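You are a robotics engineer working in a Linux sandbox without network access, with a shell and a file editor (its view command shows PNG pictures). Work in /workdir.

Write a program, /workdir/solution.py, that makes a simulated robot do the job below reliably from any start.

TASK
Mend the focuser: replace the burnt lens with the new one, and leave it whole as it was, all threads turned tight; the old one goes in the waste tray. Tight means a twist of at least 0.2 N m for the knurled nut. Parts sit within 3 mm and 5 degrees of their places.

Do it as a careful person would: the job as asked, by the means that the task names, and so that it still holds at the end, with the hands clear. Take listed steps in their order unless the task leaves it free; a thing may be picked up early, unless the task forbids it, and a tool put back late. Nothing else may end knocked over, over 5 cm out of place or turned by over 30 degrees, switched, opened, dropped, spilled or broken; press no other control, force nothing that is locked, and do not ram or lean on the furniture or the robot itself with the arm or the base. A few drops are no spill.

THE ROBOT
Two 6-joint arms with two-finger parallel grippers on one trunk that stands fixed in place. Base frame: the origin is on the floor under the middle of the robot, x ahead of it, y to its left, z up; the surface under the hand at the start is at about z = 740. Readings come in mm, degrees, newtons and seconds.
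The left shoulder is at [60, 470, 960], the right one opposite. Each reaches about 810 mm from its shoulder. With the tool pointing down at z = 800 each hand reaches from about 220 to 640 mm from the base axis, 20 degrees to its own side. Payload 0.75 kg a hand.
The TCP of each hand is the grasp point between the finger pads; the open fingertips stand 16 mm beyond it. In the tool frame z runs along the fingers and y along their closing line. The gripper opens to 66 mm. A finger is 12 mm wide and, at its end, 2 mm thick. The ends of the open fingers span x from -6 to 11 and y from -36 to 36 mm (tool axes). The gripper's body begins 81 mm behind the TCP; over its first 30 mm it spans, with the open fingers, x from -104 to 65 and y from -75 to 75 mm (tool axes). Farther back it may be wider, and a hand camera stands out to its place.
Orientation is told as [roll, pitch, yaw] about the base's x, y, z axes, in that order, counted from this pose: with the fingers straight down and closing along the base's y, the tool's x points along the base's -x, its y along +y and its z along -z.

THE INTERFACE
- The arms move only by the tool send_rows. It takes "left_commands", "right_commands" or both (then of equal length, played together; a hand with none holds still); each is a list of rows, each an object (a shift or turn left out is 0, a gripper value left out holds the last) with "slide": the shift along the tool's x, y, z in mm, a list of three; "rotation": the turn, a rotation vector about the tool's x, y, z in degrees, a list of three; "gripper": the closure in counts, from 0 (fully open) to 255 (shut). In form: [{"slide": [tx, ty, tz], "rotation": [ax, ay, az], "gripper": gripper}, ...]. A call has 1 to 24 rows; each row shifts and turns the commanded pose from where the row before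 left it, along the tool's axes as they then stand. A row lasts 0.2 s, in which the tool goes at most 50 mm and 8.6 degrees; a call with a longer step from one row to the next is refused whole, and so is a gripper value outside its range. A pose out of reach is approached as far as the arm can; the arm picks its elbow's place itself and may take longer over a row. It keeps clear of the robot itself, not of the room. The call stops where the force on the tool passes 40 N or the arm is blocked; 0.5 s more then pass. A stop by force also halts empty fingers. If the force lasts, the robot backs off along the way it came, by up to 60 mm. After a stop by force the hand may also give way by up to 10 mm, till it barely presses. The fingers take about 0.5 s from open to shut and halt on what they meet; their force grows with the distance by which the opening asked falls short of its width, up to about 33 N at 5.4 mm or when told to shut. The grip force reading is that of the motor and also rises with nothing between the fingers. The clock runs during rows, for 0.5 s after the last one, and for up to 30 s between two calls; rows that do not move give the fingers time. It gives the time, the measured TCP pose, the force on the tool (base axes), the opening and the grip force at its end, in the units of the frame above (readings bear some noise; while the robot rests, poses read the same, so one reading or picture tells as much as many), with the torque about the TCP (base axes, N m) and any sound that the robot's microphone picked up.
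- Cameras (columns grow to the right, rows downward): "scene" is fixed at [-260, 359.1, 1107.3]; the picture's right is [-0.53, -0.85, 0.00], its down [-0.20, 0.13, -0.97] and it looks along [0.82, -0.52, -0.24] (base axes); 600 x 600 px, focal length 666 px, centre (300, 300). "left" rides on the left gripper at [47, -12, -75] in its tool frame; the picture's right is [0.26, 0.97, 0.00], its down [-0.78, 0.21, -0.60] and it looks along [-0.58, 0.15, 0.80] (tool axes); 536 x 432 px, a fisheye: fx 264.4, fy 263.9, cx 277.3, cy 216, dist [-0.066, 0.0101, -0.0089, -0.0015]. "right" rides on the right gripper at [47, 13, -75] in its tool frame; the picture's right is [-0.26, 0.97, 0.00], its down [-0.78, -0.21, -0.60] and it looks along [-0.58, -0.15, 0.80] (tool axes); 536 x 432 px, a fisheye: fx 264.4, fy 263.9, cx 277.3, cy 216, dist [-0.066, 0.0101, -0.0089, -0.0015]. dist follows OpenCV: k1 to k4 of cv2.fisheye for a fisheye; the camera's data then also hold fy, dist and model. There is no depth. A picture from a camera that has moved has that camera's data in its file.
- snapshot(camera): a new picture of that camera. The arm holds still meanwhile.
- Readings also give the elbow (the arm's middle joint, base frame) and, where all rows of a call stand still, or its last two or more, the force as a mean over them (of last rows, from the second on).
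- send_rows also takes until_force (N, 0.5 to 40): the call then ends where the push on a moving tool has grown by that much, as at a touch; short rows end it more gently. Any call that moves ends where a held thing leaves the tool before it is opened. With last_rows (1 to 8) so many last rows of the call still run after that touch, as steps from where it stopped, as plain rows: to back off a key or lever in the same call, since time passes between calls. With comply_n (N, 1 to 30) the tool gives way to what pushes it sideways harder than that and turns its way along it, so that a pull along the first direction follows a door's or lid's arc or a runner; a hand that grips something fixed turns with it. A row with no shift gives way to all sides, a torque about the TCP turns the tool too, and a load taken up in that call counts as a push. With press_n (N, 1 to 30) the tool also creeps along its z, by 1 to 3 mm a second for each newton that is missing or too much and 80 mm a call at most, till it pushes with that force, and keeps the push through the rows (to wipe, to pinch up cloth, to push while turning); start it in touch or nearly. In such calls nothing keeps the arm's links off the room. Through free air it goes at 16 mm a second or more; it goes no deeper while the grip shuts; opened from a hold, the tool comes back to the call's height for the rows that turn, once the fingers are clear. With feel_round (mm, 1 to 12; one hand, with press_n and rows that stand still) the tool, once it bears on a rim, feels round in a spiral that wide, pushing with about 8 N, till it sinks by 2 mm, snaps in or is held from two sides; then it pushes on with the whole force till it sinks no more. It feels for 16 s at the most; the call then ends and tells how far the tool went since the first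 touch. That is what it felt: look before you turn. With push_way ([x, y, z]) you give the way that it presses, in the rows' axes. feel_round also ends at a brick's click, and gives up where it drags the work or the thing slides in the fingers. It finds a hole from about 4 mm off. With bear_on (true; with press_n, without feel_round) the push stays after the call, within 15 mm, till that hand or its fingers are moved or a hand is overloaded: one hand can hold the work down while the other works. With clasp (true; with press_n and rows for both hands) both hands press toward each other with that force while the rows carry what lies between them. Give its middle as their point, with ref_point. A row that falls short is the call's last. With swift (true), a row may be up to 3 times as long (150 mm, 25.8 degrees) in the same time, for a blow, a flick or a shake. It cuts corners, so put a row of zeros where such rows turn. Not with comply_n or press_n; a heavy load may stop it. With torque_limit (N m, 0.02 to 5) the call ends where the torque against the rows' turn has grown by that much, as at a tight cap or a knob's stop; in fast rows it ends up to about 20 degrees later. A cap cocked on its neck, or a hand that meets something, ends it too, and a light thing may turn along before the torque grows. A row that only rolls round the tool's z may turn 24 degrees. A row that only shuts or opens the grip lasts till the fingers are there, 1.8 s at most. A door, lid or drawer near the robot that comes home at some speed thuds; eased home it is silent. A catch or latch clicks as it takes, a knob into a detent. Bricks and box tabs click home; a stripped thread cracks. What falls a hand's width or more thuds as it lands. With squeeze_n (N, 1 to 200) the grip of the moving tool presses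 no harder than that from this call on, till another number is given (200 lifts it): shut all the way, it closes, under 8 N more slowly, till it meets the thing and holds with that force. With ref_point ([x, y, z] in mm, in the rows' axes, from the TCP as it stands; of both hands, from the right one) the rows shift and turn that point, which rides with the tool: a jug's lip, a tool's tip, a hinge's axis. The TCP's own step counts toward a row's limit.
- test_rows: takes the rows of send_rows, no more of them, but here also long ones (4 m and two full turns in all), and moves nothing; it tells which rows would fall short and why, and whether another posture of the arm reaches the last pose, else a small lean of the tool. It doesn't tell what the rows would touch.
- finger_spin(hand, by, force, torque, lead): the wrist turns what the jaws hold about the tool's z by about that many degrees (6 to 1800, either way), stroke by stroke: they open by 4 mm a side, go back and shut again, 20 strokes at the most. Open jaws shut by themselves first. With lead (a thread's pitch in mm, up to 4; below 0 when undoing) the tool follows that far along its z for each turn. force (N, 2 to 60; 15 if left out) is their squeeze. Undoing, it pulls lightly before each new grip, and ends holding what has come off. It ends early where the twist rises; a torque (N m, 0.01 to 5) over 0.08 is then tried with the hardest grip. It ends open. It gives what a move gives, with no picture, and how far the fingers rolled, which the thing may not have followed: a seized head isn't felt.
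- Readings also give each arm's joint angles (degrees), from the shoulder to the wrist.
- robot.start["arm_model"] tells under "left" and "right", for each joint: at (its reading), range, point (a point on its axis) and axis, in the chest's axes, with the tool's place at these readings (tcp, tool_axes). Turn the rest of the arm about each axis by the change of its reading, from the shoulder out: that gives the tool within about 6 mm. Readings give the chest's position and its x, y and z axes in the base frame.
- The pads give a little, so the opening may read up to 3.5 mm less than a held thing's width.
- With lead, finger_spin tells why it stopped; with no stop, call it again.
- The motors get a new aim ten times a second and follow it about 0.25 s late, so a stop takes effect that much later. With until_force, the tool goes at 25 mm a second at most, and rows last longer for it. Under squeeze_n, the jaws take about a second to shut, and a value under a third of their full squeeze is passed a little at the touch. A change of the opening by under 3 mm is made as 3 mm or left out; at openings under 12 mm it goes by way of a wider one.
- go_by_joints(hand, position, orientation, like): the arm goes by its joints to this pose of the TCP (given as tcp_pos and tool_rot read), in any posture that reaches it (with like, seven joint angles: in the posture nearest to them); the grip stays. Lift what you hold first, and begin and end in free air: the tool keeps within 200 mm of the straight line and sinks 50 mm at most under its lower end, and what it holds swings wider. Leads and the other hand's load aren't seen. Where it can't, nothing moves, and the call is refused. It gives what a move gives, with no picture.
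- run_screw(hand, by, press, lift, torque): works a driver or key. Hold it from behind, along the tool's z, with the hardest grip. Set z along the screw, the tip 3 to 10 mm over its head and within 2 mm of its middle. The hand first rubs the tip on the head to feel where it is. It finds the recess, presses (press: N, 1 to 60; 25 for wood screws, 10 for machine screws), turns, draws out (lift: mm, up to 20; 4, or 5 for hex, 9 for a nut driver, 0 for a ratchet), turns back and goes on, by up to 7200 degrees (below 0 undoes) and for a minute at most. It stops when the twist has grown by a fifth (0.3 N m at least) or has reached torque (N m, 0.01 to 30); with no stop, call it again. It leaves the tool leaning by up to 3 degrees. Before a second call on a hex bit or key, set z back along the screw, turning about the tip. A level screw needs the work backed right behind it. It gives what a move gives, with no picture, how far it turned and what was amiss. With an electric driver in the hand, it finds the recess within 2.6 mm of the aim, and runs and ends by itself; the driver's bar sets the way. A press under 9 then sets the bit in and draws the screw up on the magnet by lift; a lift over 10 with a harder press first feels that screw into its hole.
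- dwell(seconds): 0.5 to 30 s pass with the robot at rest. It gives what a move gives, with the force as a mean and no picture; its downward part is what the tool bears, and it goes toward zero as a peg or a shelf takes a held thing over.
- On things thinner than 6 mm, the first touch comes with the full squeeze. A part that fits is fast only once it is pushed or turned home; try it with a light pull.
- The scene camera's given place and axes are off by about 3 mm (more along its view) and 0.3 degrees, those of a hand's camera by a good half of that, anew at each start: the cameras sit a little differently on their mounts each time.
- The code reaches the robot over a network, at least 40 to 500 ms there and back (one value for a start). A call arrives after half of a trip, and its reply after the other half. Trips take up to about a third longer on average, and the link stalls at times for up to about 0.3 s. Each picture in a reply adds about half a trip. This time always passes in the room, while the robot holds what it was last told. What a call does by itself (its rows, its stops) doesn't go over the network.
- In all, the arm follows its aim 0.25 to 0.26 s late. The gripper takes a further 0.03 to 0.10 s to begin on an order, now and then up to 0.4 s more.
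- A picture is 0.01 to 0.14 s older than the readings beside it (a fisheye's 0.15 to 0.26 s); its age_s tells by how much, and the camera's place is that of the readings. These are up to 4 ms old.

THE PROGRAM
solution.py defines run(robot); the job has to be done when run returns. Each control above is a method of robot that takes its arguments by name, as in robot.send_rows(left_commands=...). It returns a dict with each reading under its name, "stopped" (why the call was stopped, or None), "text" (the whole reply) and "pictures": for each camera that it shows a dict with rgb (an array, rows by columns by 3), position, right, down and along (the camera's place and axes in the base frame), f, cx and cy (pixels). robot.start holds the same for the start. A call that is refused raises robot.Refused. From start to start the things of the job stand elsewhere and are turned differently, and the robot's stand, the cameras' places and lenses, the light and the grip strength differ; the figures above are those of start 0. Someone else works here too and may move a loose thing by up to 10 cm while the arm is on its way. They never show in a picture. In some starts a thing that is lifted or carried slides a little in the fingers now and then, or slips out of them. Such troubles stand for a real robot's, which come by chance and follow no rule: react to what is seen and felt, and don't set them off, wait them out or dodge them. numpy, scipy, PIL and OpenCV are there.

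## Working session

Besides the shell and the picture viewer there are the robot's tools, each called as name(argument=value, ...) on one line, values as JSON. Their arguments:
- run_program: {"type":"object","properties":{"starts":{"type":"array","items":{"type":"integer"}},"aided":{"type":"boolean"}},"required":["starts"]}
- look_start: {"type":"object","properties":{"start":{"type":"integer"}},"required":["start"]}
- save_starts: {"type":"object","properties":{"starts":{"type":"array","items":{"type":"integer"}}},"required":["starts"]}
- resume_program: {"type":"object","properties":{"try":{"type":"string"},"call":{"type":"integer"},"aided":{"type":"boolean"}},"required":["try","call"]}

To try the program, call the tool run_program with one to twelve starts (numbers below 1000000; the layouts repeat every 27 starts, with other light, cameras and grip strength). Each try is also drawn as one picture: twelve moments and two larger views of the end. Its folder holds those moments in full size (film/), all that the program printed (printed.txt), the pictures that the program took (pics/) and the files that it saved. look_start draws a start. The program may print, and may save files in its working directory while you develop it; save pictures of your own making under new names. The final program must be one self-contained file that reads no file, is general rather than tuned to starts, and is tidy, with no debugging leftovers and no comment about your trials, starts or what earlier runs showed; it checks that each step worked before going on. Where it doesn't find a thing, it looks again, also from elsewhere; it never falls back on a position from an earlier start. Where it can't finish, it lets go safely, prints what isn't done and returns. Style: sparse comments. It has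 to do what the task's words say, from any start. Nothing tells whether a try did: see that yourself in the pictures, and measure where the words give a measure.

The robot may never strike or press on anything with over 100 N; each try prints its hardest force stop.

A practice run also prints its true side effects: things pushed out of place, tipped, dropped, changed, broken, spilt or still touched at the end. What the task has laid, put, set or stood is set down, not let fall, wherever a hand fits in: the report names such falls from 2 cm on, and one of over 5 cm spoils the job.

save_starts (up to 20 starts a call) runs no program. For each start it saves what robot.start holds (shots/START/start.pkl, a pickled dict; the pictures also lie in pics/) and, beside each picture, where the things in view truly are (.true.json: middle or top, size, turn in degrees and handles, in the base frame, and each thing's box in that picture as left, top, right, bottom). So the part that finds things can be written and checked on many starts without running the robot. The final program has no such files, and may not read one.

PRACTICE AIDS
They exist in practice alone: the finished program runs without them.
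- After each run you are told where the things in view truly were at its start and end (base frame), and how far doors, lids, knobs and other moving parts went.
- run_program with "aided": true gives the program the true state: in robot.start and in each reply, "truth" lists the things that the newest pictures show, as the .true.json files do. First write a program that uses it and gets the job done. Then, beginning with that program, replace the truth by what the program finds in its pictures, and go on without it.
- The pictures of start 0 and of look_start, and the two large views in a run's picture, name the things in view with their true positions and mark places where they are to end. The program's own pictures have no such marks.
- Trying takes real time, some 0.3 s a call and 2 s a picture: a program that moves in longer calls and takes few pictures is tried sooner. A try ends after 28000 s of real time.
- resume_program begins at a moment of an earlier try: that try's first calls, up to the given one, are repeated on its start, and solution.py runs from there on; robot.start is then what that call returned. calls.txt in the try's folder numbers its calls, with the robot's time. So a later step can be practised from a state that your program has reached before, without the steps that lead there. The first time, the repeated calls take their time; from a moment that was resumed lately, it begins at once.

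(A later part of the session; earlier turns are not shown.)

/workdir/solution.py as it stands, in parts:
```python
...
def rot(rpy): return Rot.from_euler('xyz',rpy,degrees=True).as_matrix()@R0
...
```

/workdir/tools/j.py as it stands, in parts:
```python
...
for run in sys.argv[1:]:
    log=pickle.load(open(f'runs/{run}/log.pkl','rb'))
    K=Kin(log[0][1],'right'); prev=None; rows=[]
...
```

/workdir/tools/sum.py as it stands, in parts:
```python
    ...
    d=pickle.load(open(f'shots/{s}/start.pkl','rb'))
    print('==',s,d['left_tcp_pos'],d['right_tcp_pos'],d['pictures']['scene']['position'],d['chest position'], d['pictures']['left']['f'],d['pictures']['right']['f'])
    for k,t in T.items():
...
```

View /workdir/tmp/a.png

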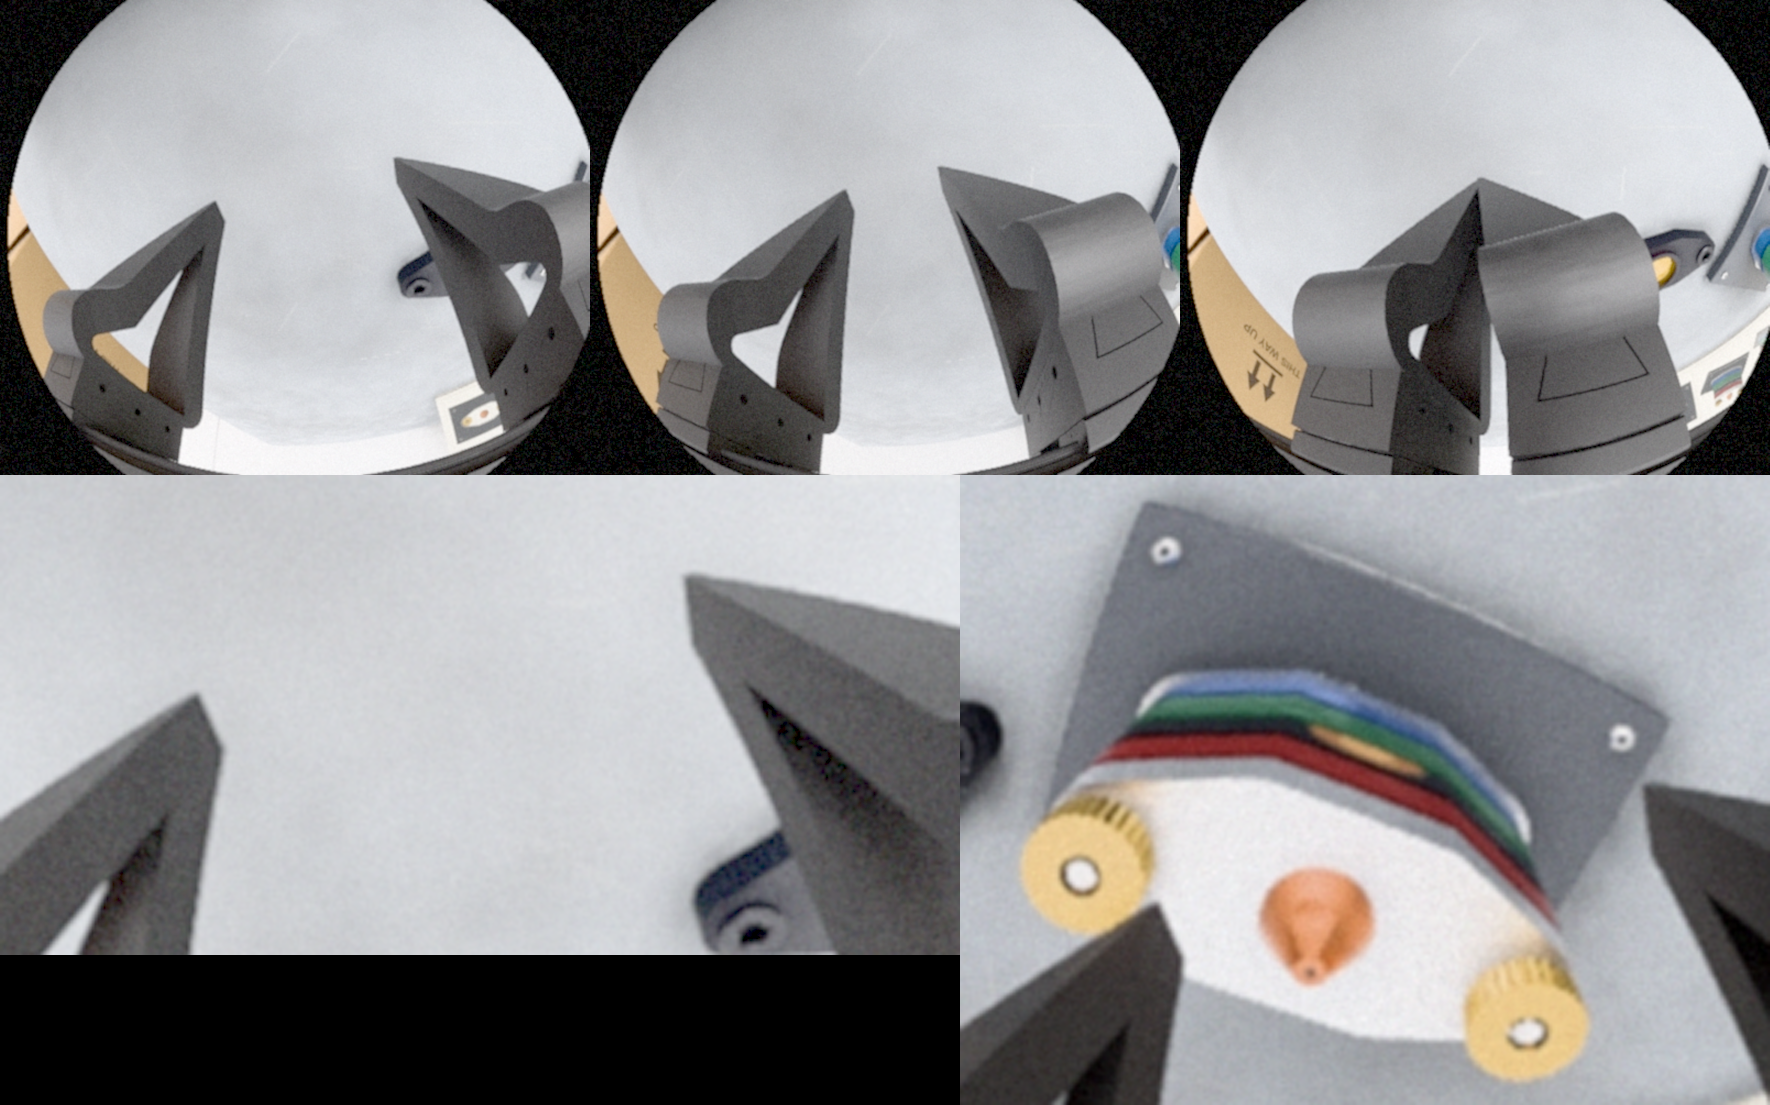

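```bash
cd /workdir; cat > dev/vis.py <<'E'
import cv2
import numpy as np
from scipy.spatial import ConvexHull
from scipy.spatial.transform import Rotation

def expm(v): return Rotation.from_rotvec(v).as_matrix()
def logm(R): return Rotation.from_matrix(R).as_rotvec()
def pose(p=(0,0,0),R=None):
    T=np.eye(4); T[:3,3]=p
    if R is not None: T[:3,:3]=R
    return T
def inv(T): return pose(-T[:3,:3].T@T[:3,3],T[:3,:3].T)
def app(T,P): return np.asarray(P,float)@T[:3,:3].T+T[:3,3]
def rz(a): return expm([0,0,np.radians(a)])
def unit(v): return v/np.maximum(np.linalg.norm(v,axis=-1,keepdims=True),1e-9)
def ortho(R):
    u,_,v=np.linalg.svd(R); return u@v

class View:
    def __init__(s,pic):
        s.rgb=pic['rgb']; s.h,s.w=s.rgb.shape[:2]
        s.f=np.array([pic['f'],pic.get('fy',pic['f'])]); s.c=np.array([pic['cx'],pic['cy']])-0.5
        s.k=np.array(pic['dist']) if 'dist' in pic else None
        s.T=pose(pic['position'],ortho(np.array([pic['right'],pic['down'],pic['along']]).T))
        s.img=cv2.GaussianBlur(s.rgb.astype(np.float32),(0,0),0.7)
    def bend(s,t):
        q=t*t; return t*(1+q*(s.k[0]+q*(s.k[1]+q*(s.k[2]+q*s.k[3]))))
    def project(s,P):
        if s.k is None: return P[...,:2]/np.maximum(P[...,2:],1e-6)*s.f+s.c
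        r=np.maximum(np.hypot(P[...,0],P[...,1]),1e-9)
        t=np.minimum(np.arctan2(r,P[...,2]),1.35)
        return P[...,:2]*(s.bend(t)/r)[...,None]*s.f+s.c
    def rays(s,uv):
        m=(np.asarray(uv,float)-s.c)/s.f
        if s.k is None: return unit(np.concatenate([m,np.ones_like(m[...,:1])],-1))
        r=np.maximum(np.linalg.norm(m,axis=-1),1e-9)
        g=np.linspace(0,1.35,400); t=np.interp(r,s.bend(g),g)
        return np.concatenate([m*(np.sin(t)/r)[...,None],np.cos(t)[...,None]],-1)
    def inside(s,uv,m=3):
        ok=(uv[...,0]>m)&(uv[...,0]<s.w-1-m)&(uv[...,1]>m)&(uv[...,1]<s.h-1-m)
        return ok if s.k is None else ok&(np.linalg.norm(uv-s.c,axis=-1)<264-m)
    def sample(s,uv,img=None):
        uv=np.asarray(uv,np.float32); sh=uv.shape[:-1]
        uv=uv.reshape(sh[0],-1,2)
        return cv2.remap(s.img if img is None else img,uv,None,cv2.INTER_LINEAR,borderMode=cv2.BORDER_REPLICATE).reshape(sh+(-1,))

class Solid:
    """Convex solid between two rings of points; top and side have a colour each."""
    def __init__(s,lo,hi,top,side,step=3.0,weight=1.0,rims=(1,1),upright=True):
        s.top,s.side=np.array(top,float),np.array(side,float); s.weight=weight
        n=len(lo); nx=np.roll(np.arange(n),-1); mid=(lo.mean(0)+hi.mean(0))/2
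        N=unit(np.cross(lo[nx]-lo+hi[nx]-hi,hi-lo+hi[nx]-lo[nx]))
        N*=np.sign(((lo-mid)*N).sum(1))[:,None]
        N=np.vstack([N,[0,0,-1],[0,0,1]])
        s.N=N; s.D=(np.vstack([lo,hi])@N.T).max(0)
        s.mid=mid; s.rad=np.linalg.norm(np.vstack([lo,hi])-mid,axis=1).max()
        E=[]
        for i in range(n):
            if rims[0]: E.append((lo[i],lo[nx[i]],i,n,True))
            if rims[1]: E.append((hi[i],hi[nx[i]],i,n+1,True))
            if upright: E.append((lo[i],hi[i],i,i-1 if i else n-1,False))
        P,T,F,S,L=[],[],[],[],[]
        for a,b,fa,fb,rim in E:
            l=np.linalg.norm(b-a); k=max(1,int(round(l/step)))
            for u in (np.arange(k)+.5)/k:
                P.append(a+(b-a)*u);T.append((b-a)/max(l,1e-9));F.append((fa,fb));S.append(rim);L.append(l/k)
        s.P,s.Tn,s.F,s.rim,s.len=np.array(P).reshape(-1,3),np.array(T).reshape(-1,3),np.array(F,int).reshape(-1,2),np.array(S,bool),np.array(L)
    def edges(s,eye):
        front=(s.N@eye-s.D>0)[s.F]
        return np.flatnonzero((front[:,0]!=front[:,1])|(front[:,0]&front[:,1]&s.rim))
    def hit(s,eye,d):
        t=np.full(len(d),np.inf); face=np.zeros(len(d),int)
        m=s.mid-eye; along=d@m
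        i=np.flatnonzero((m@m-along**2<s.rad**2)&(along>-s.rad))
        if len(i):
            den=d[i]@s.N.T; den[np.abs(den)<1e-9]=1e-9
            q=(s.D-s.N@eye)/den
            qin=np.where(den<0,q,-np.inf); f=qin.argmax(1); tin=qin.max(1)
            ok=(tin<np.where(den>0,q,np.inf).min(1))&(tin>0)
            t[i[ok]]=tin[ok]; face[i[ok]]=f[ok]
        return t,face

def ring(xy,z): return np.c_[xy,np.full(len(xy),float(z))]
def circle(r,x=0,y=0,n=24):
    a=(np.arange(n)+.5)*2*np.pi/n; r=r/np.cos(np.pi/n)
    return np.c_[x+r*np.cos(a),y+r*np.sin(a)]
def prism(xy,z0,z1,top,side,**kw): return Solid(ring(xy,z0),ring(xy,z1),top,side,**kw)
def box(hx,hy): return np.array([[hx,hy],[-hx,hy],[-hx,-hy],[hx,-hy]],float)
def outline(r,fx,fy):
    c=np.array([46.,0]); v=np.array([fx,fy])-c
    a=np.arctan2(v[1],v[0])-np.arccos(r/np.linalg.norm(v))
    t=np.linspace(-a,a,11)
    half=np.vstack([[fx,-fy],c+r*1.005*np.c_[np.cos(t),np.sin(t)],[fx,fy]])
    return np.vstack([half,-half])

TABLE=np.array([178.,182,188])
def cast(scene,d):
    """scene: (solids, pose in the camera) pairs. Gives depth, colour and owner along each ray."""
    depth=np.full(len(d),np.inf); col=np.tile(TABLE,(len(d),1)); who=np.full(len(d),-1)
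    for k,(solids,T) in enumerate(scene):
        eye=inv(T)[:3,3]; dl=d@T[:3,:3]
        for so in solids:
            t,f=so.hit(eye,dl); m=t<depth
            if m.any():
                depth[m]=t[m]; who[m]=k
                col[m]=np.where((f[m]==len(so.N)-1)[:,None],so.top,so.side)
    return depth,col,who

def edge_points(view,solids,T,others=(),blind=(),gap=2.0,contrast=28):
    eye=inv(T)[:3,3]
    idx=[so.edges(eye) for so in solids]
    P=np.vstack([so.P[i] for so,i in zip(solids,idx)]); Tn=np.vstack([so.Tn[i] for so,i in zip(solids,idx)])
    W=np.concatenate([so.weight*so.len[i] for so,i in zip(solids,idx)])
    ids=np.concatenate([np.c_[np.full(len(i),k),i] for k,i in enumerate(idx)])
    Pc=app(T,P); uv=view.project(Pc); t=(view.project(app(T,P+.1*Tn))-uv)/.1
    W=np.minimum(W*np.linalg.norm(t,axis=1)/4,2); n=unit(t)[:,::-1]*[1,-1]
    r=np.linalg.norm(Pc,axis=1); scene=[(solids,T)]+list(others)
    k=np.flatnonzero(view.inside(uv,6)&(W>0.02))
    k=k[cast(scene,Pc[k]/r[k,None])[0]>r[k]-1.0]
    side=[view.rays(uv[k]+sg*gap*n[k]) for sg in (-1,1)]
    a,b=[cast(scene,d)[1] for d in side]
    ok=np.linalg.norm(b-a,axis=1)>contrast
    if blind:
        for sg in (-1,1):
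            ok&=cast(blind,view.rays(uv[k]+sg*3*n[k]))[2]<0
    k=k[ok]
    return dict(P=P[k],uv=uv[k],n=n[k],w=W[k],a=a[ok],b=b[ok],ids=ids[k])

def find_edges(view,e,reach):
    s=np.arange(-reach-1.5,reach+1.51,.5)
    prof=view.sample(e['uv'][:,None]+s[None,:,None]*e['n'][:,None])
    dc=e['b']-e['a']; g=np.einsum('nsc,nc->ns',prof[:,4:]-prof[:,:-4],unit(dc)); s=s[2:-2]
    peak=(g[:,1:-1]>=g[:,:-2])&(g[:,1:-1]>g[:,2:])
    cap=.45*np.linalg.norm(dc,axis=1)[:,None]
    sc=np.where(peak,np.minimum(g[:,1:-1],cap)*np.exp(-.5*(s[1:-1]/reach)**2)+.05*g[:,1:-1],-1)
    i=sc.argmax(1)+1; r=np.arange(len(i)); g0,g1,g2=g[r,i-1],g[r,i],g[r,i+1]
    off=s[i]+.25*(g0-g2)/np.minimum(g0-2*g1+g2,-1e-6)
    good=(sc.max(1)>0)&(g1>np.maximum(7,.2*cap[:,0]))
    return np.where(good,off,0),good*np.clip(g1/35,0,1)

def nudge(T,x): return T@pose(x[:3],expm(x[3:6]))
def fit(view,solids,T,others=(),blind=(),prior=None,reaches=(8,5,3,2.5,2.5)):
    """Edge fit of a pose in the camera. prior: (pose, six sigmas in the object's axes)."""
    for reach in reaches:
        e=edge_points(view,solids,T,others,blind)
        if len(e['P'])<8: return T,0.,None
        off,q=find_edges(view,e,reach)
        target=(e['uv']*e['n']).sum(1)+off
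        pol=np.clip((e['b']-e['a']).sum(1)/150,-1,1); bias=0.
        res=lambda T:(view.project(app(T,e['P']))*e['n']).sum(1)-target
        for it in range(4):
            r0=res(T); J=np.array([(res(nudge(T,np.eye(6)[j]*1e-3))-r0)/1e-3 for j in range(6)]+[pol]).T
            r=r0+bias*pol
            c=max(.5,reach/(2+it*1.5)); w=e['w']*q/(1+(r/c)**2)**2
            H=(J.T*w)@J; b=(J.T*w)@r
            H[6,6]+=1/.3**2; b[6]+=bias/.3**2
            D=inv(prior[0])@T if prior else np.eye(4); sg=np.array(prior[1] if prior else [100]*3+[1]*3,float)
            H[:6,:6]+=np.diag(1/sg**2); b[:6]+=np.r_[D[:3,3],logm(D[:3,:3])]/sg**2
            x=-np.linalg.solve(H,b); T=nudge(T,x); bias+=x[6]
    r=res(T)+bias*pol
    e.update(r=r,q=q,target=target,pol=pol,bias=bias,cov=np.linalg.inv(H)[:6,:6],wr=w)
    return T,float((e['w']*(q>0)*(np.abs(r)<1)).sum()/e['w'].sum()),e

def shift_search(view,solids,T,others=(),blind=(),span=40,top=1):
    """Turns the line of sight so that the model's edges meet those of the picture."""
    e=edge_points(view,solids,T,others,blind)
    if len(e['P'])<8: return [T]
    k=slice(None,None,max(1,len(e['P'])//250))
    img=cv2.GaussianBlur(view.img,(0,0),1.5)
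    g=np.arange(-span,span+1,2.); S=np.stack(np.meshgrid(g,g),-1).reshape(-1,2)
    uv=e['uv'][k][:,None]+S; n=e['n'][k][:,None]*2.5; dc=(e['b']-e['a'])[k]
    d=np.einsum('nsc,nc->ns',view.sample(uv+n,img)-view.sample(uv-n,img),unit(dc))
    sc=(np.clip(d/(.5*np.linalg.norm(dc,axis=1)[:,None]),-.5,1)*e['w'][k][:,None]).sum(0)
    c=e['uv'].mean(0); out=[]
    for _ in range(top):
        best=S[sc.argmax()]; sc[np.linalg.norm(S-best,axis=1)<8]=-np.inf
        out.append(pose(R=expm(np.cross(view.rays(c),view.rays(c+best))))@T)
    return out

def draw(view,es,scale=2,crop=None):
    im=cv2.resize(view.rgb[:,:,::-1],None,fx=scale,fy=scale,interpolation=cv2.INTER_CUBIC)
    im=(255*(im/255.)**.8).astype(np.uint8)
    for e in es:
        if e is None: continue
        for i,uv in enumerate(e['uv']):
            good='r' in e and e['q'][i]>0 and abs(e['r'][i])<1
            cv2.circle(im,tuple(int(round(((v+.5)*scale-.5)*16)) for v in uv),16,(0,200,0) if good else (255,0,255),-1,cv2.LINE_AA,4)
    if crop: im=im[int(crop[1]*scale):int(crop[3]*scale),int(crop[0]*scale):int(crop[2]*scale)]
    return im
E
cat > tools/fing0.py <<'E'
import sys;sys.path.insert(0,'dev')
from vis import *; from kin import rot
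import pickle
np.set_printoptions(precision=2,suppress=True,linewidth=200)
log=pickle.load(open('runs/005_start4/log.pkl','rb'))
P=[e for e in log if e[0]=='pic']
for e in P[-12:]:
    d=e[2]; s=e[1]; v=View(d['pictures'][s])
    print(s,list(d.keys())[:6] if e is P[-12] else '')
    if s+'_tcp_pos' in d:
        Tt=pose(d[s+'_tcp_pos'],rot(d[s+'_tool_rot'])); print((inv(Tt)@v.T)[:3].ravel(),d[s+'_width'])
st=log[0][1]
A={'left':[],'right':[]}
for k in range(27):
    d=pickle.load(open(f'shots/{k}/start.pkl','rb'))
    for s in A:
        Tt=pose(d[s+'_tcp_pos'],rot(d[s+'_tool_rot'])); A[s].append(inv(Tt)@View(d['pictures'][s]).T)
np.set_printoptions(precision=4)
for s in A: print(s,np.mean(A[s],0)[:3],np.std(A[s],0)[:3],np.degrees(logm(ortho(np.mean(A[s],0)[:3,:3]))),sep='\n')
E
python3 tools/fing0.py
```

```text
right ['stopped', 'text', 'taken', 'truth', 'pictures']
left 
right 
left 
right 
left 
right 
left 
right 
left 
right 
left 
left
[[  0.2559  -0.7757  -0.5769  47.2892]
 [  0.9667   0.2056   0.1524 -12.4359]
 [  0.0004  -0.5967   0.8024 -75.8516]]
[[0.0009 0.0005 0.0007 0.3375]
 [0.0002 0.001  0.0009 0.3517]
 [0.001  0.0007 0.0005 0.1413]]
[-31.1435 -24.0009  72.435 ]
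right
[[ -0.256   -0.7757  -0.5769  47.1849]
 [  0.9667  -0.2054  -0.1528  12.7376]
 [ -0.      -0.5968   0.8024 -76.012 ]]
[[0.0009 0.0006 0.0007 0.7157]
 [0.0002 0.0008 0.0009 0.5213]
 [0.0008 0.0007 0.0005 0.1895]]
[-25.6859 -33.3727 100.7942]
```

```bash
cd /workdir; cat > tools/fing1.py <<'E'
import sys;sys.path.insert(0,'dev')
from vis import *; from kin import rot
import pickle
from scipy.optimize import least_squares
np.set_printoptions(precision=2,suppress=True,linewidth=200)
MR=ortho(np.array([[-.256,-.7757,-.5769],[.9667,-.2055,-.1526],[0,-.5968,.8024]]))
def mount(s):
    if s=='right': return pose([47.2,12.6,-76],MR)
    return pose([47.2,-12.6,-76],np.diag([1,-1,1])@MR@np.diag([-1,1,1]))
data=[]
for run,st in (('005_start4',4),('005_start20',20)):
    log=pickle.load(open(f'runs/{run}/log.pkl','rb'))
    P=[e for e in log if e[0]=='pic'][-12:]
    for i,e in enumerate(P):
        w=[66,49,33,16,0,66][i//2]
        if w>20: data.append(((st,e[1]),w,View(e[2]['pictures'][e[1]])))
for k in range(27):
    d=pickle.load(open(f'shots/{k}/start.pkl','rb'))
    for s in ('left','right'): data.append(((k,s),66,View(d['pictures'][s])))
keys=sorted(set(d[0] for d in data))
# xa xb zt xd yd xc
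def pts(g,w):
    xa,xb,zt,xd,yd,xc,ya=g
    out=[];tan=[]
    for sg in (-1,1):
        A=np.array([xa,ya,zt]);A0=np.array([xa,0,zt]);B=np.array([xb,0,zt]);C=np.array([xc,0,-40]);D=np.array([xd,yd,-20])
        for a,b,us in ((A0,B,np.linspace(.2,.8,8)),(B,C,np.linspace(.04,.9,20)),(D,A,np.linspace(.35,.94,14))):
            p=a+(b-a)*us[:,None]; out.append((p+[0,w/2,0])*[1,sg,1]); tan.append(np.tile((b-a)*[1,sg,1]*sg,(len(us),1)))
    return np.vstack(out),unit(np.vstack(tan))
g=np.array([6,-6,16,12,20,-14,0.]); off={k:np.zeros(6) for k in keys}
def cam(k,x): return inv(nudge(pose(),x*[1,1,1,.01,.01,.01])@mount(k[1]))
def proj(g,x,d):
    P,T=pts(g,d[1]); return d[2].project(app(cam(d[0],x),P))
for reach in (14,10,6,4,3,3):
    obs=[]
    for d in data:
        P,T=pts(g,d[1]); C=cam(d[0],off[d[0]]); v=d[2]
        uv=v.project(app(C,P)); n=unit(v.project(app(C,P+.1*T))-uv)[:,::-1]*[1,-1]
        e=dict(uv=uv,n=-n,a=np.full((len(P),3),40.),b=np.full((len(P),3),170.))
        o,q=find_edges(v,e,reach); obs.append((-n,(uv*-n).sum(1)+o,q))
    def res(x):
        r=[]
        for d,(n,t,q) in zip(data,obs):
            i=keys.index(d[0]); r.append(((proj(x[:7],x[7+6*i:13+6*i],d)*n).sum(1)-t)*q)
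        return np.concatenate(r+[(x[7:].reshape(-1,6)/[1.7,1.7,1.7,.3,.3,.3]).ravel()*.7])
    from scipy.sparse import lil_matrix
    m=len(obs[0][2]); S=lil_matrix((m*len(data)+6*len(keys),7+6*len(keys)))
    for j,d in enumerate(data):
        i=keys.index(d[0]); S[j*m:j*m+m,:7]=1; S[j*m:j*m+m,7+6*i:13+6*i]=1
    for j in range(6*len(keys)): S[m*len(data)+j,7+j]=1
    r=least_squares(res,np.r_[g,np.concatenate([off[k] for k in keys])],loss='soft_l1',f_scale=max(.4,reach/8),jac_sparsity=S,max_nfev=25)
    g=r.x[:7]; off={k:r.x[7+6*i:13+6*i] for i,k in enumerate(keys)}
    print(reach,g,np.median(np.abs(r.fun)),np.mean([o[2].mean() for o in obs]))
O=np.array([off[k] for k in keys]); print(O[0::2].mean(0),O[1::2].mean(0),O.std(0)); print(off[(4,'right')],off[(20,'right')])
print(r.fun[:m*len(data)].reshape(-1,m)[[j for j,d in enumerate(data) if d[0][1]=='right']].mean(0))
ims=[draw(d[2],[dict(uv=proj(g,off[d[0]],d))],2,(100,100,480,380)) for d in (data[0],data[5])]
cv2.imwrite('tmp/a.png',np.hstack(ims))
pickle.dump(off,open('tmp/off.pkl','wb'))
E
time python3 tools/fing1.py
```

```text
14 [  8.95  -1.66  17.56  18.62   8.71 -11.54  -0.96] 0.3159579385876867 0.9847152446773381
10 [  8.47  -1.7   16.5   17.9    9.15 -11.12  -0.03] 0.22453007538954495 0.9840500219061139
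6 [  8.37  -1.72  16.34  17.68   9.86 -11.13   0.4 ] 0.1869086992284963 0.9754606745410728
4 [  8.2   -1.75  16.29  17.68   9.58 -11.16   1.07] 0.15153229841661187 0.9623870720514761
3 [  8.13  -1.77  16.26  17.62   9.66 -11.17   1.3 ] 0.13299767386838612 0.9534244426606666
3 [  8.09  -1.78  16.25  17.62   9.62 -11.17   1.4 ] 0.1347740879444359 0.953404691150828
[0.07 1.02 0.04 2.74 0.02 0.74] [-0.18 -0.66  0.3  -2.65 -0.06 -0.23] [1.42 1.33 1.82 2.72 0.24 1.11]
[ 1.28 -1.03  0.78 -2.74  0.53 -0.69] [-2.38 -0.66  3.91 -3.16 -0.31 -1.11]
[ 0.06  0.02  0.02  0.02  0.01  0.02  0.01 -0.04  0.09  0.1   0.1   0.14  0.19  0.19  0.17  0.23  0.2   0.12  0.04  0.04  0.03  0.04  0.03  0.04  0.02  0.07  0.09  0.02 -0.07 -0.06 -0.07 -0.06 -0.05
 -0.09 -0.13 -0.1  -0.09 -0.1  -0.06  0.02  0.02  0.1   0.03 -0.03  0.05  0.06 -0.04 -0.15 -0.28 -0.1  -0.22 -0.22 -0.1  -0.08 -0.07 -0.1   0.03  0.09  0.13  0.1   0.13  0.31  0.13  0.1   0.11  0.13
  0.13  0.15  0.35  0.28  0.08  0.16  0.1  -0.27 -0.18 -0.01 -0.06  0.03  0.01 -0.08 -0.02 -0.12 -0.04  0.08]
real	0m23.639s
user	0m22.550s
sys	0m0.667s
```

```bash
cd /workdir; python3 - <<'E'
s=open('tools/fing1.py').read()
s=s.replace("xa,xb,zt,xd,yd,xc,ya=g","xa,xb,zt,xd,yd,xc,ya,g0,g1=g").replace("A0=np.array([xa,0,zt]);B=np.array([xb,0,zt]);C=np.array([xc,0,-40])","A0=np.array([xa,g0,zt]);B=np.array([xb,g0,zt]);C=np.array([xc,g1,-40])")
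s=s.replace("g=np.array([6,-6,16,12,20,-14,0.])","g=np.array([8.1,-1.8,16.2,17.6,9.6,-11.2,1.,0,0])").replace("x[:7]","x[:9]").replace("7+6*i:13+6*i","9+6*i:15+6*i").replace("x[7:]","x[9:]").replace("7+6*len","9+6*len").replace(",:7]=1",",:9]=1").replace("7+j]","9+j]").replace("(14,10,6,4,3,3)","(12,8,5,3,3,3)")
open('tools/fing1.py','w').write(s)
E
python3 tools/fing1.py
```

```text
12 [  7.98  -1.58  15.85  16.26  15.13 -19.74   2.47  -0.06   4.52] 0.14994164990895342 0.983273870772286
8 [  7.8   -1.69  15.99  15.55  17.35 -21.45   3.02   0.     5.41] 0.11465818058624677 0.9812333712527224
5 [  7.77  -1.7   15.86  15.36  17.53 -21.59   3.1   -0.01   5.46] 0.09424025423059845 0.971440623566072
3 [  7.75  -1.75  15.84  15.34  17.39 -21.64   3.02  -0.01   5.47] 0.08441282265660277 0.9632609899655671
3 [  7.74  -1.76  15.85  15.35  17.34 -21.64   3.04  -0.01   5.47] 0.08442759424143276 0.9624489955306239
3 [  7.75  -1.76  15.84  15.34  17.37 -21.63   3.01  -0.01   5.46] 0.08449248754765648 0.962073924613712
[ 0.02  0.31 -0.09 -0.02 -0.01 -0.09] [-0.14 -0.03  0.38  0.1   0.01  0.16] [1.45 1.06 1.88 0.25 0.11 0.47]
[ 1.33 -0.33  0.73  0.17  0.42  0.22] [-2.48 -0.04  3.97  0.07  0.16  0.  ]
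[-0.06 -0.06 -0.02 -0.02 -0.06 -0.03 -0.02 -0.05 -0.02  0.02  0.06  0.02  0.04 -0.    0.06  0.01  0.04  0.08  0.01 -0.   -0.   -0.   -0.04  0.01  0.01  0.09  0.05  0.07  0.06  0.05  0.05  0.01  0.03
  0.02  0.02  0.02 -0.   -0.04 -0.03  0.02  0.06  0.1   0.06  0.12 -0.   -0.02 -0.02 -0.15 -0.13 -0.07 -0.01  0.    0.04 -0.04 -0.17  0.01  0.04 -0.04 -0.08  0.02 -0.01 -0.02 -0.01 -0.03 -0.01 -0.05
 -0.02 -0.04  0.04  0.   -0.01  0.05 -0.06  0.01 -0.02  0.05  0.01 -0.17 -0.16 -0.31 -0.03 -0.15 -0.22 -0.16]
```

```bash
cd /workdir; cat > dev/models.py <<'E'
from vis import *
MR=ortho(np.array([[-.256,-.7757,-.5769],[.9667,-.2055,-.1526],[0,-.5968,.8024]]))
def mount(s):
    if s=='right': return pose([47.2,12.6,-76],MR)
    return pose([47.2,-12.6,-76],np.diag([1,-1,1])@MR@np.diag([-1,1,1]))
def fingers(w):
    out=[]
    for sg in (-1,1):
        f=lambda q:np.array([[x,sg*(w/2+y)] for x,y in q])
        tip=ring(f([(7.75,0),(-1.76,0),(-1.76,3),(7.75,3)]),15.85)
        mid=ring(f([(15.34,3.5),(-14.5,3.5),(-14.5,17.4),(15.34,17.4)]),-20)
        out.append(Solid(mid,tip,(50,50,50),(50,50,50)))
        out.append(Solid(ring(f([(28,7.5),(-33,7.5),(-33,30),(28,30)]),-72),mid,(50,50,50),(50,50,50)))
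        out.append(prism(f([(28,6),(10,6),(10,28),(28,28)]),-72,-33,(50,50,50),(50,50,50)))
    return out
G=dict(hb=10.,sx=75.,sy=50.,rs=4.,hs=2.,r=13.,fx=18.,fy=24.,tp=12.,rn=12.5,rp=3.,rc=10.,rc2=2.5,hc=119.,px=46.,zn=114.,ztop=100.,hx=85.,hy=60.,rh=4.)
COL=dict(base=((100,103,115),(70,73,85)),ped=((200,200,205),(150,150,155)),blue=((70,120,210),(90,115,180)),green=((40,150,90),(40,95,65)),black=((75,75,88),(40,40,48)),red=((200,50,45),(125,40,40)),white=((238,236,238),(165,167,175)),gold=((235,195,105),(190,160,85)),copper=((220,130,80),(220,135,90)),steel=((235,235,235),(200,200,200)))
def stand(g):
    o=outline(g['r'],g['fx'],g['fy'])
    S=[prism(box(g['hx'],g['hy']),0,g['hb'],*COL['base'],rims=(1,1),step=5)]
    for x in (-1,1):
        for y in (-1,1): S.append(prism(circle(g['rs'],x*g['sx'],y*g['sy'],12),g['hb'],g['hb']+g['hs'],*COL['steel'],rims=(1,1),upright=False))
    S.append(prism(o,18,30,*COL['blue'],weight=0.));S.append(prism(o,34,52,*COL['green'],weight=0));S.append(prism(o,56,68,*COL['black'],weight=0));S.append(prism(o,72,72+g['tp'],*COL['red'],weight=0))
    S.append(prism(o,88,g['ztop'],*COL['white']))
    for x in (-1,1):
        S.append(prism(circle(g['rn'],x*g['px']),g['ztop'],g['zn'],*COL['gold']))
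    S.append(Solid(ring(circle(g['rc']),g['ztop']),ring(circle(g['rc2']),g['hc']),*COL['copper']))
    return S
E
cat > tools/geo.py <<'E'
import sys;sys.path.insert(0,'dev')
from models import *; from kin import rot
import pickle,time
from scipy.optimize import least_squares
np.set_printoptions(precision=2,suppress=True,linewidth=200)
off=pickle.load(open('tmp/off.pkl','rb'))
data=[]
g=dict(G); S=stand(g)
for run,st,c,yaw in (('005_start4',4,(468,-157),-120),('005_start20',20,(403,-197),-30)):
    log=pickle.load(open(f'runs/{run}/log.pkl','rb')); M=nudge(pose(),off[(st,'right')]*[1,1,1,.01,.01,.01])@mount('right')
    W=pose([*c,740],rz(yaw))
    for i,e in enumerate(log):
        if e[0]=='pic' and len([d for d in data if d['st']==st])<41:
            v=View(e[2]['pictures']['right']); bl=[(fingers(66),inv(M))]
            T0=inv(v.T)@W; t=time.time()
            T=shift_search(v,S,T0,blind=bl)[0]
            T,sc,ed=fit(v,S,T,blind=bl,reaches=(12,8,5,3,3))
            data.append(dict(st=st,v=v,T=T,T0=T0,bl=bl,ed=ed,sc=sc,M=M,W=W,go=log[i-1]))
print([round(d['sc'],2) for d in data],time.time()-t)
names=['hb','sx','sy','rs','hs','r','fx','fy','rn','rc','rc2','hc','px','zn','ztop']
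def pts(S,ids): return np.array([S[k].P[min(i,len(S[k].P)-1)] for k,i in ids])
use=[d for d in data if d['sc']>.4][::2]
for it in range(5):
    S=stand(g); Ss=[stand({**g,n:g[n]+1e-3}) for n in names]
    H=np.eye(len(names))*.5;b=np.array([g[n]-G[n] for n in names])*.5
    for d in use:
        d['T'],d['sc'],e=fit(d['v'],S,d['T'],blind=d['bl'],reaches=(4,3) if it<2 else (2.5,2.5)); d['ed']=e
        f=lambda T,P:(d['v'].project(app(T,P))*e['n']).sum(1)
        r0=f(d['T'],e['P'])
        Jp=np.array([(f(nudge(d['T'],np.eye(6)[j]*1e-4),e['P'])-r0)/1e-4 for j in range(6)]+[e['pol']]).T
        Jg=np.array([(f(d['T'],pts(s,e['ids']))-r0)/1e-3 for s in Ss]).T; Jg[np.abs(Jg)>20]=0
        w=e['w']*e['q']/(1+(e['r']/(1.5 if it<3 else .7))**2)**2
        A=(Jp.T*w)@Jp; Jr=Jg-Jp@np.linalg.solve(A,(Jp.T*w)@Jg)
        H+=(Jr.T*w)@Jr; b+=(Jr.T*w)@e['r']
    x=-np.linalg.solve(H,b)
    for n,dx in zip(names,x): g[n]+=dx
    print({n:round(float(g[n]),2) for n in names},np.mean([d['sc'] for d in use]).round(3),np.mean([d['ed']['bias'] for d in use]).round(2))
S=stand(g)
for d in data: d['T'],d['sc'],d['ed']=fit(d['v'],S,d['T'],blind=d['bl'],reaches=(4,3,2.5))
d=data[3];a=draw(d['v'],[d['ed']],3,(130,30,400,260));d=data[45];b=draw(d['v'],[d['ed']],3,(150,10,420,240))
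cv2.imwrite('tmp/a.png',np.hstack([a,b]))
pickle.dump([dict(st=d['st'],T=d['T'],T0=d['T0'],sc=d['sc'],M=d['M'],W=d['W'],go=d['go'],VT=d['v'].T) for d in data],open('tmp/fits.pkl','wb'))
E
time python3 tools/geo.py
```

```text
[0.69, 0.68, 0.63, 0.68, 0.71, 0.73, 0.77, 0.72, 0.61, 0.57, 0.67, 0.53, 0.72, 0.75, 0.72, 0.69, 0.7, 0.72, 0.67, 0.63, 0.63, 0.61, 0.65, 0.56, 0.62, 0.61, 0.59, 0.66, 0.64, 0.64, 0.64, 0.62, 0.65, 0.66, 0.65, 0.68, 0.7, 0.67, 0.69, 0.66, 0.65, 0.76, 0.71, 0.69, 0.69, 0.58, 0.69, 0.7, 0.61, 0.57, 0.51, 0.43, 0.62, 0.55, 0.67, 0.59, 0.68, 0.71, 0.68, 0.6, 0.75, 0.73, 0.69, 0.7, 0.68, 0.69, 0.66, 0.68, 0.68, 0.66, 0.69, 0.72, 0.72, 0.73, 0.71, 0.72, 0.72, 0.73, 0.69, 0.72, 0.7, 0.72] 0.08999037742614746
{'hb': 10.35, 'sx': 74.28, 'sy': 49.3, 'rs': 3.45, 'hs': 1.57, 'r': 12.79, 'fx': 19.5, 'fy': 23.99, 'rn': 12.32, 'rc': 10.82, 'rc2': 3.2, 'hc': 117.8, 'px': 45.74, 'zn': 113.6, 'ztop': 99.86} 0.674 0.03
{'hb': 10.64, 'sx': 73.33, 'sy': 48.43, 'rs': 3.03, 'hs': 1.84, 'r': 12.65, 'fx': 19.86, 'fy': 23.95, 'rn': 12.23, 'rc': 11.17, 'rc2': 3.71, 'hc': 117.13, 'px': 45.57, 'zn': 113.69, 'ztop': 99.91} 0.765 0.01
{'hb': 10.87, 'sx': 72.52, 'sy': 47.66, 'rs': 3.15, 'hs': 2.52, 'r': 12.62, 'fx': 19.94, 'fy': 23.94, 'rn': 12.21, 'rc': 11.28, 'rc2': 4.0, 'hc': 116.68, 'px': 45.53, 'zn': 113.74, 'ztop': 99.92} 0.787 -0.04
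{'hb': 11.13, 'sx': 72.32, 'sy': 47.46, 'rs': 3.28, 'hs': 2.66, 'r': 12.66, 'fx': 19.97, 'fy': 23.97, 'rn': 12.21, 'rc': 11.3, 'rc2': 3.98, 'hc': 116.84, 'px': 45.58, 'zn': 113.83, 'ztop': 99.99} 0.796 -0.09
{'hb': 11.27, 'sx': 72.16, 'sy': 47.31, 'rs': 3.4, 'hs': 2.77, 'r': 12.69, 'fx': 19.98, 'fy': 23.99, 'rn': 12.21, 'rc': 11.32, 'rc2': 3.98, 'hc': 116.87, 'px': 45.61, 'zn': 113.85, 'ztop': 100.0} 0.802 -0.09
real	0m18.669s
user	0m17.370s
sys	0m1.113s
```

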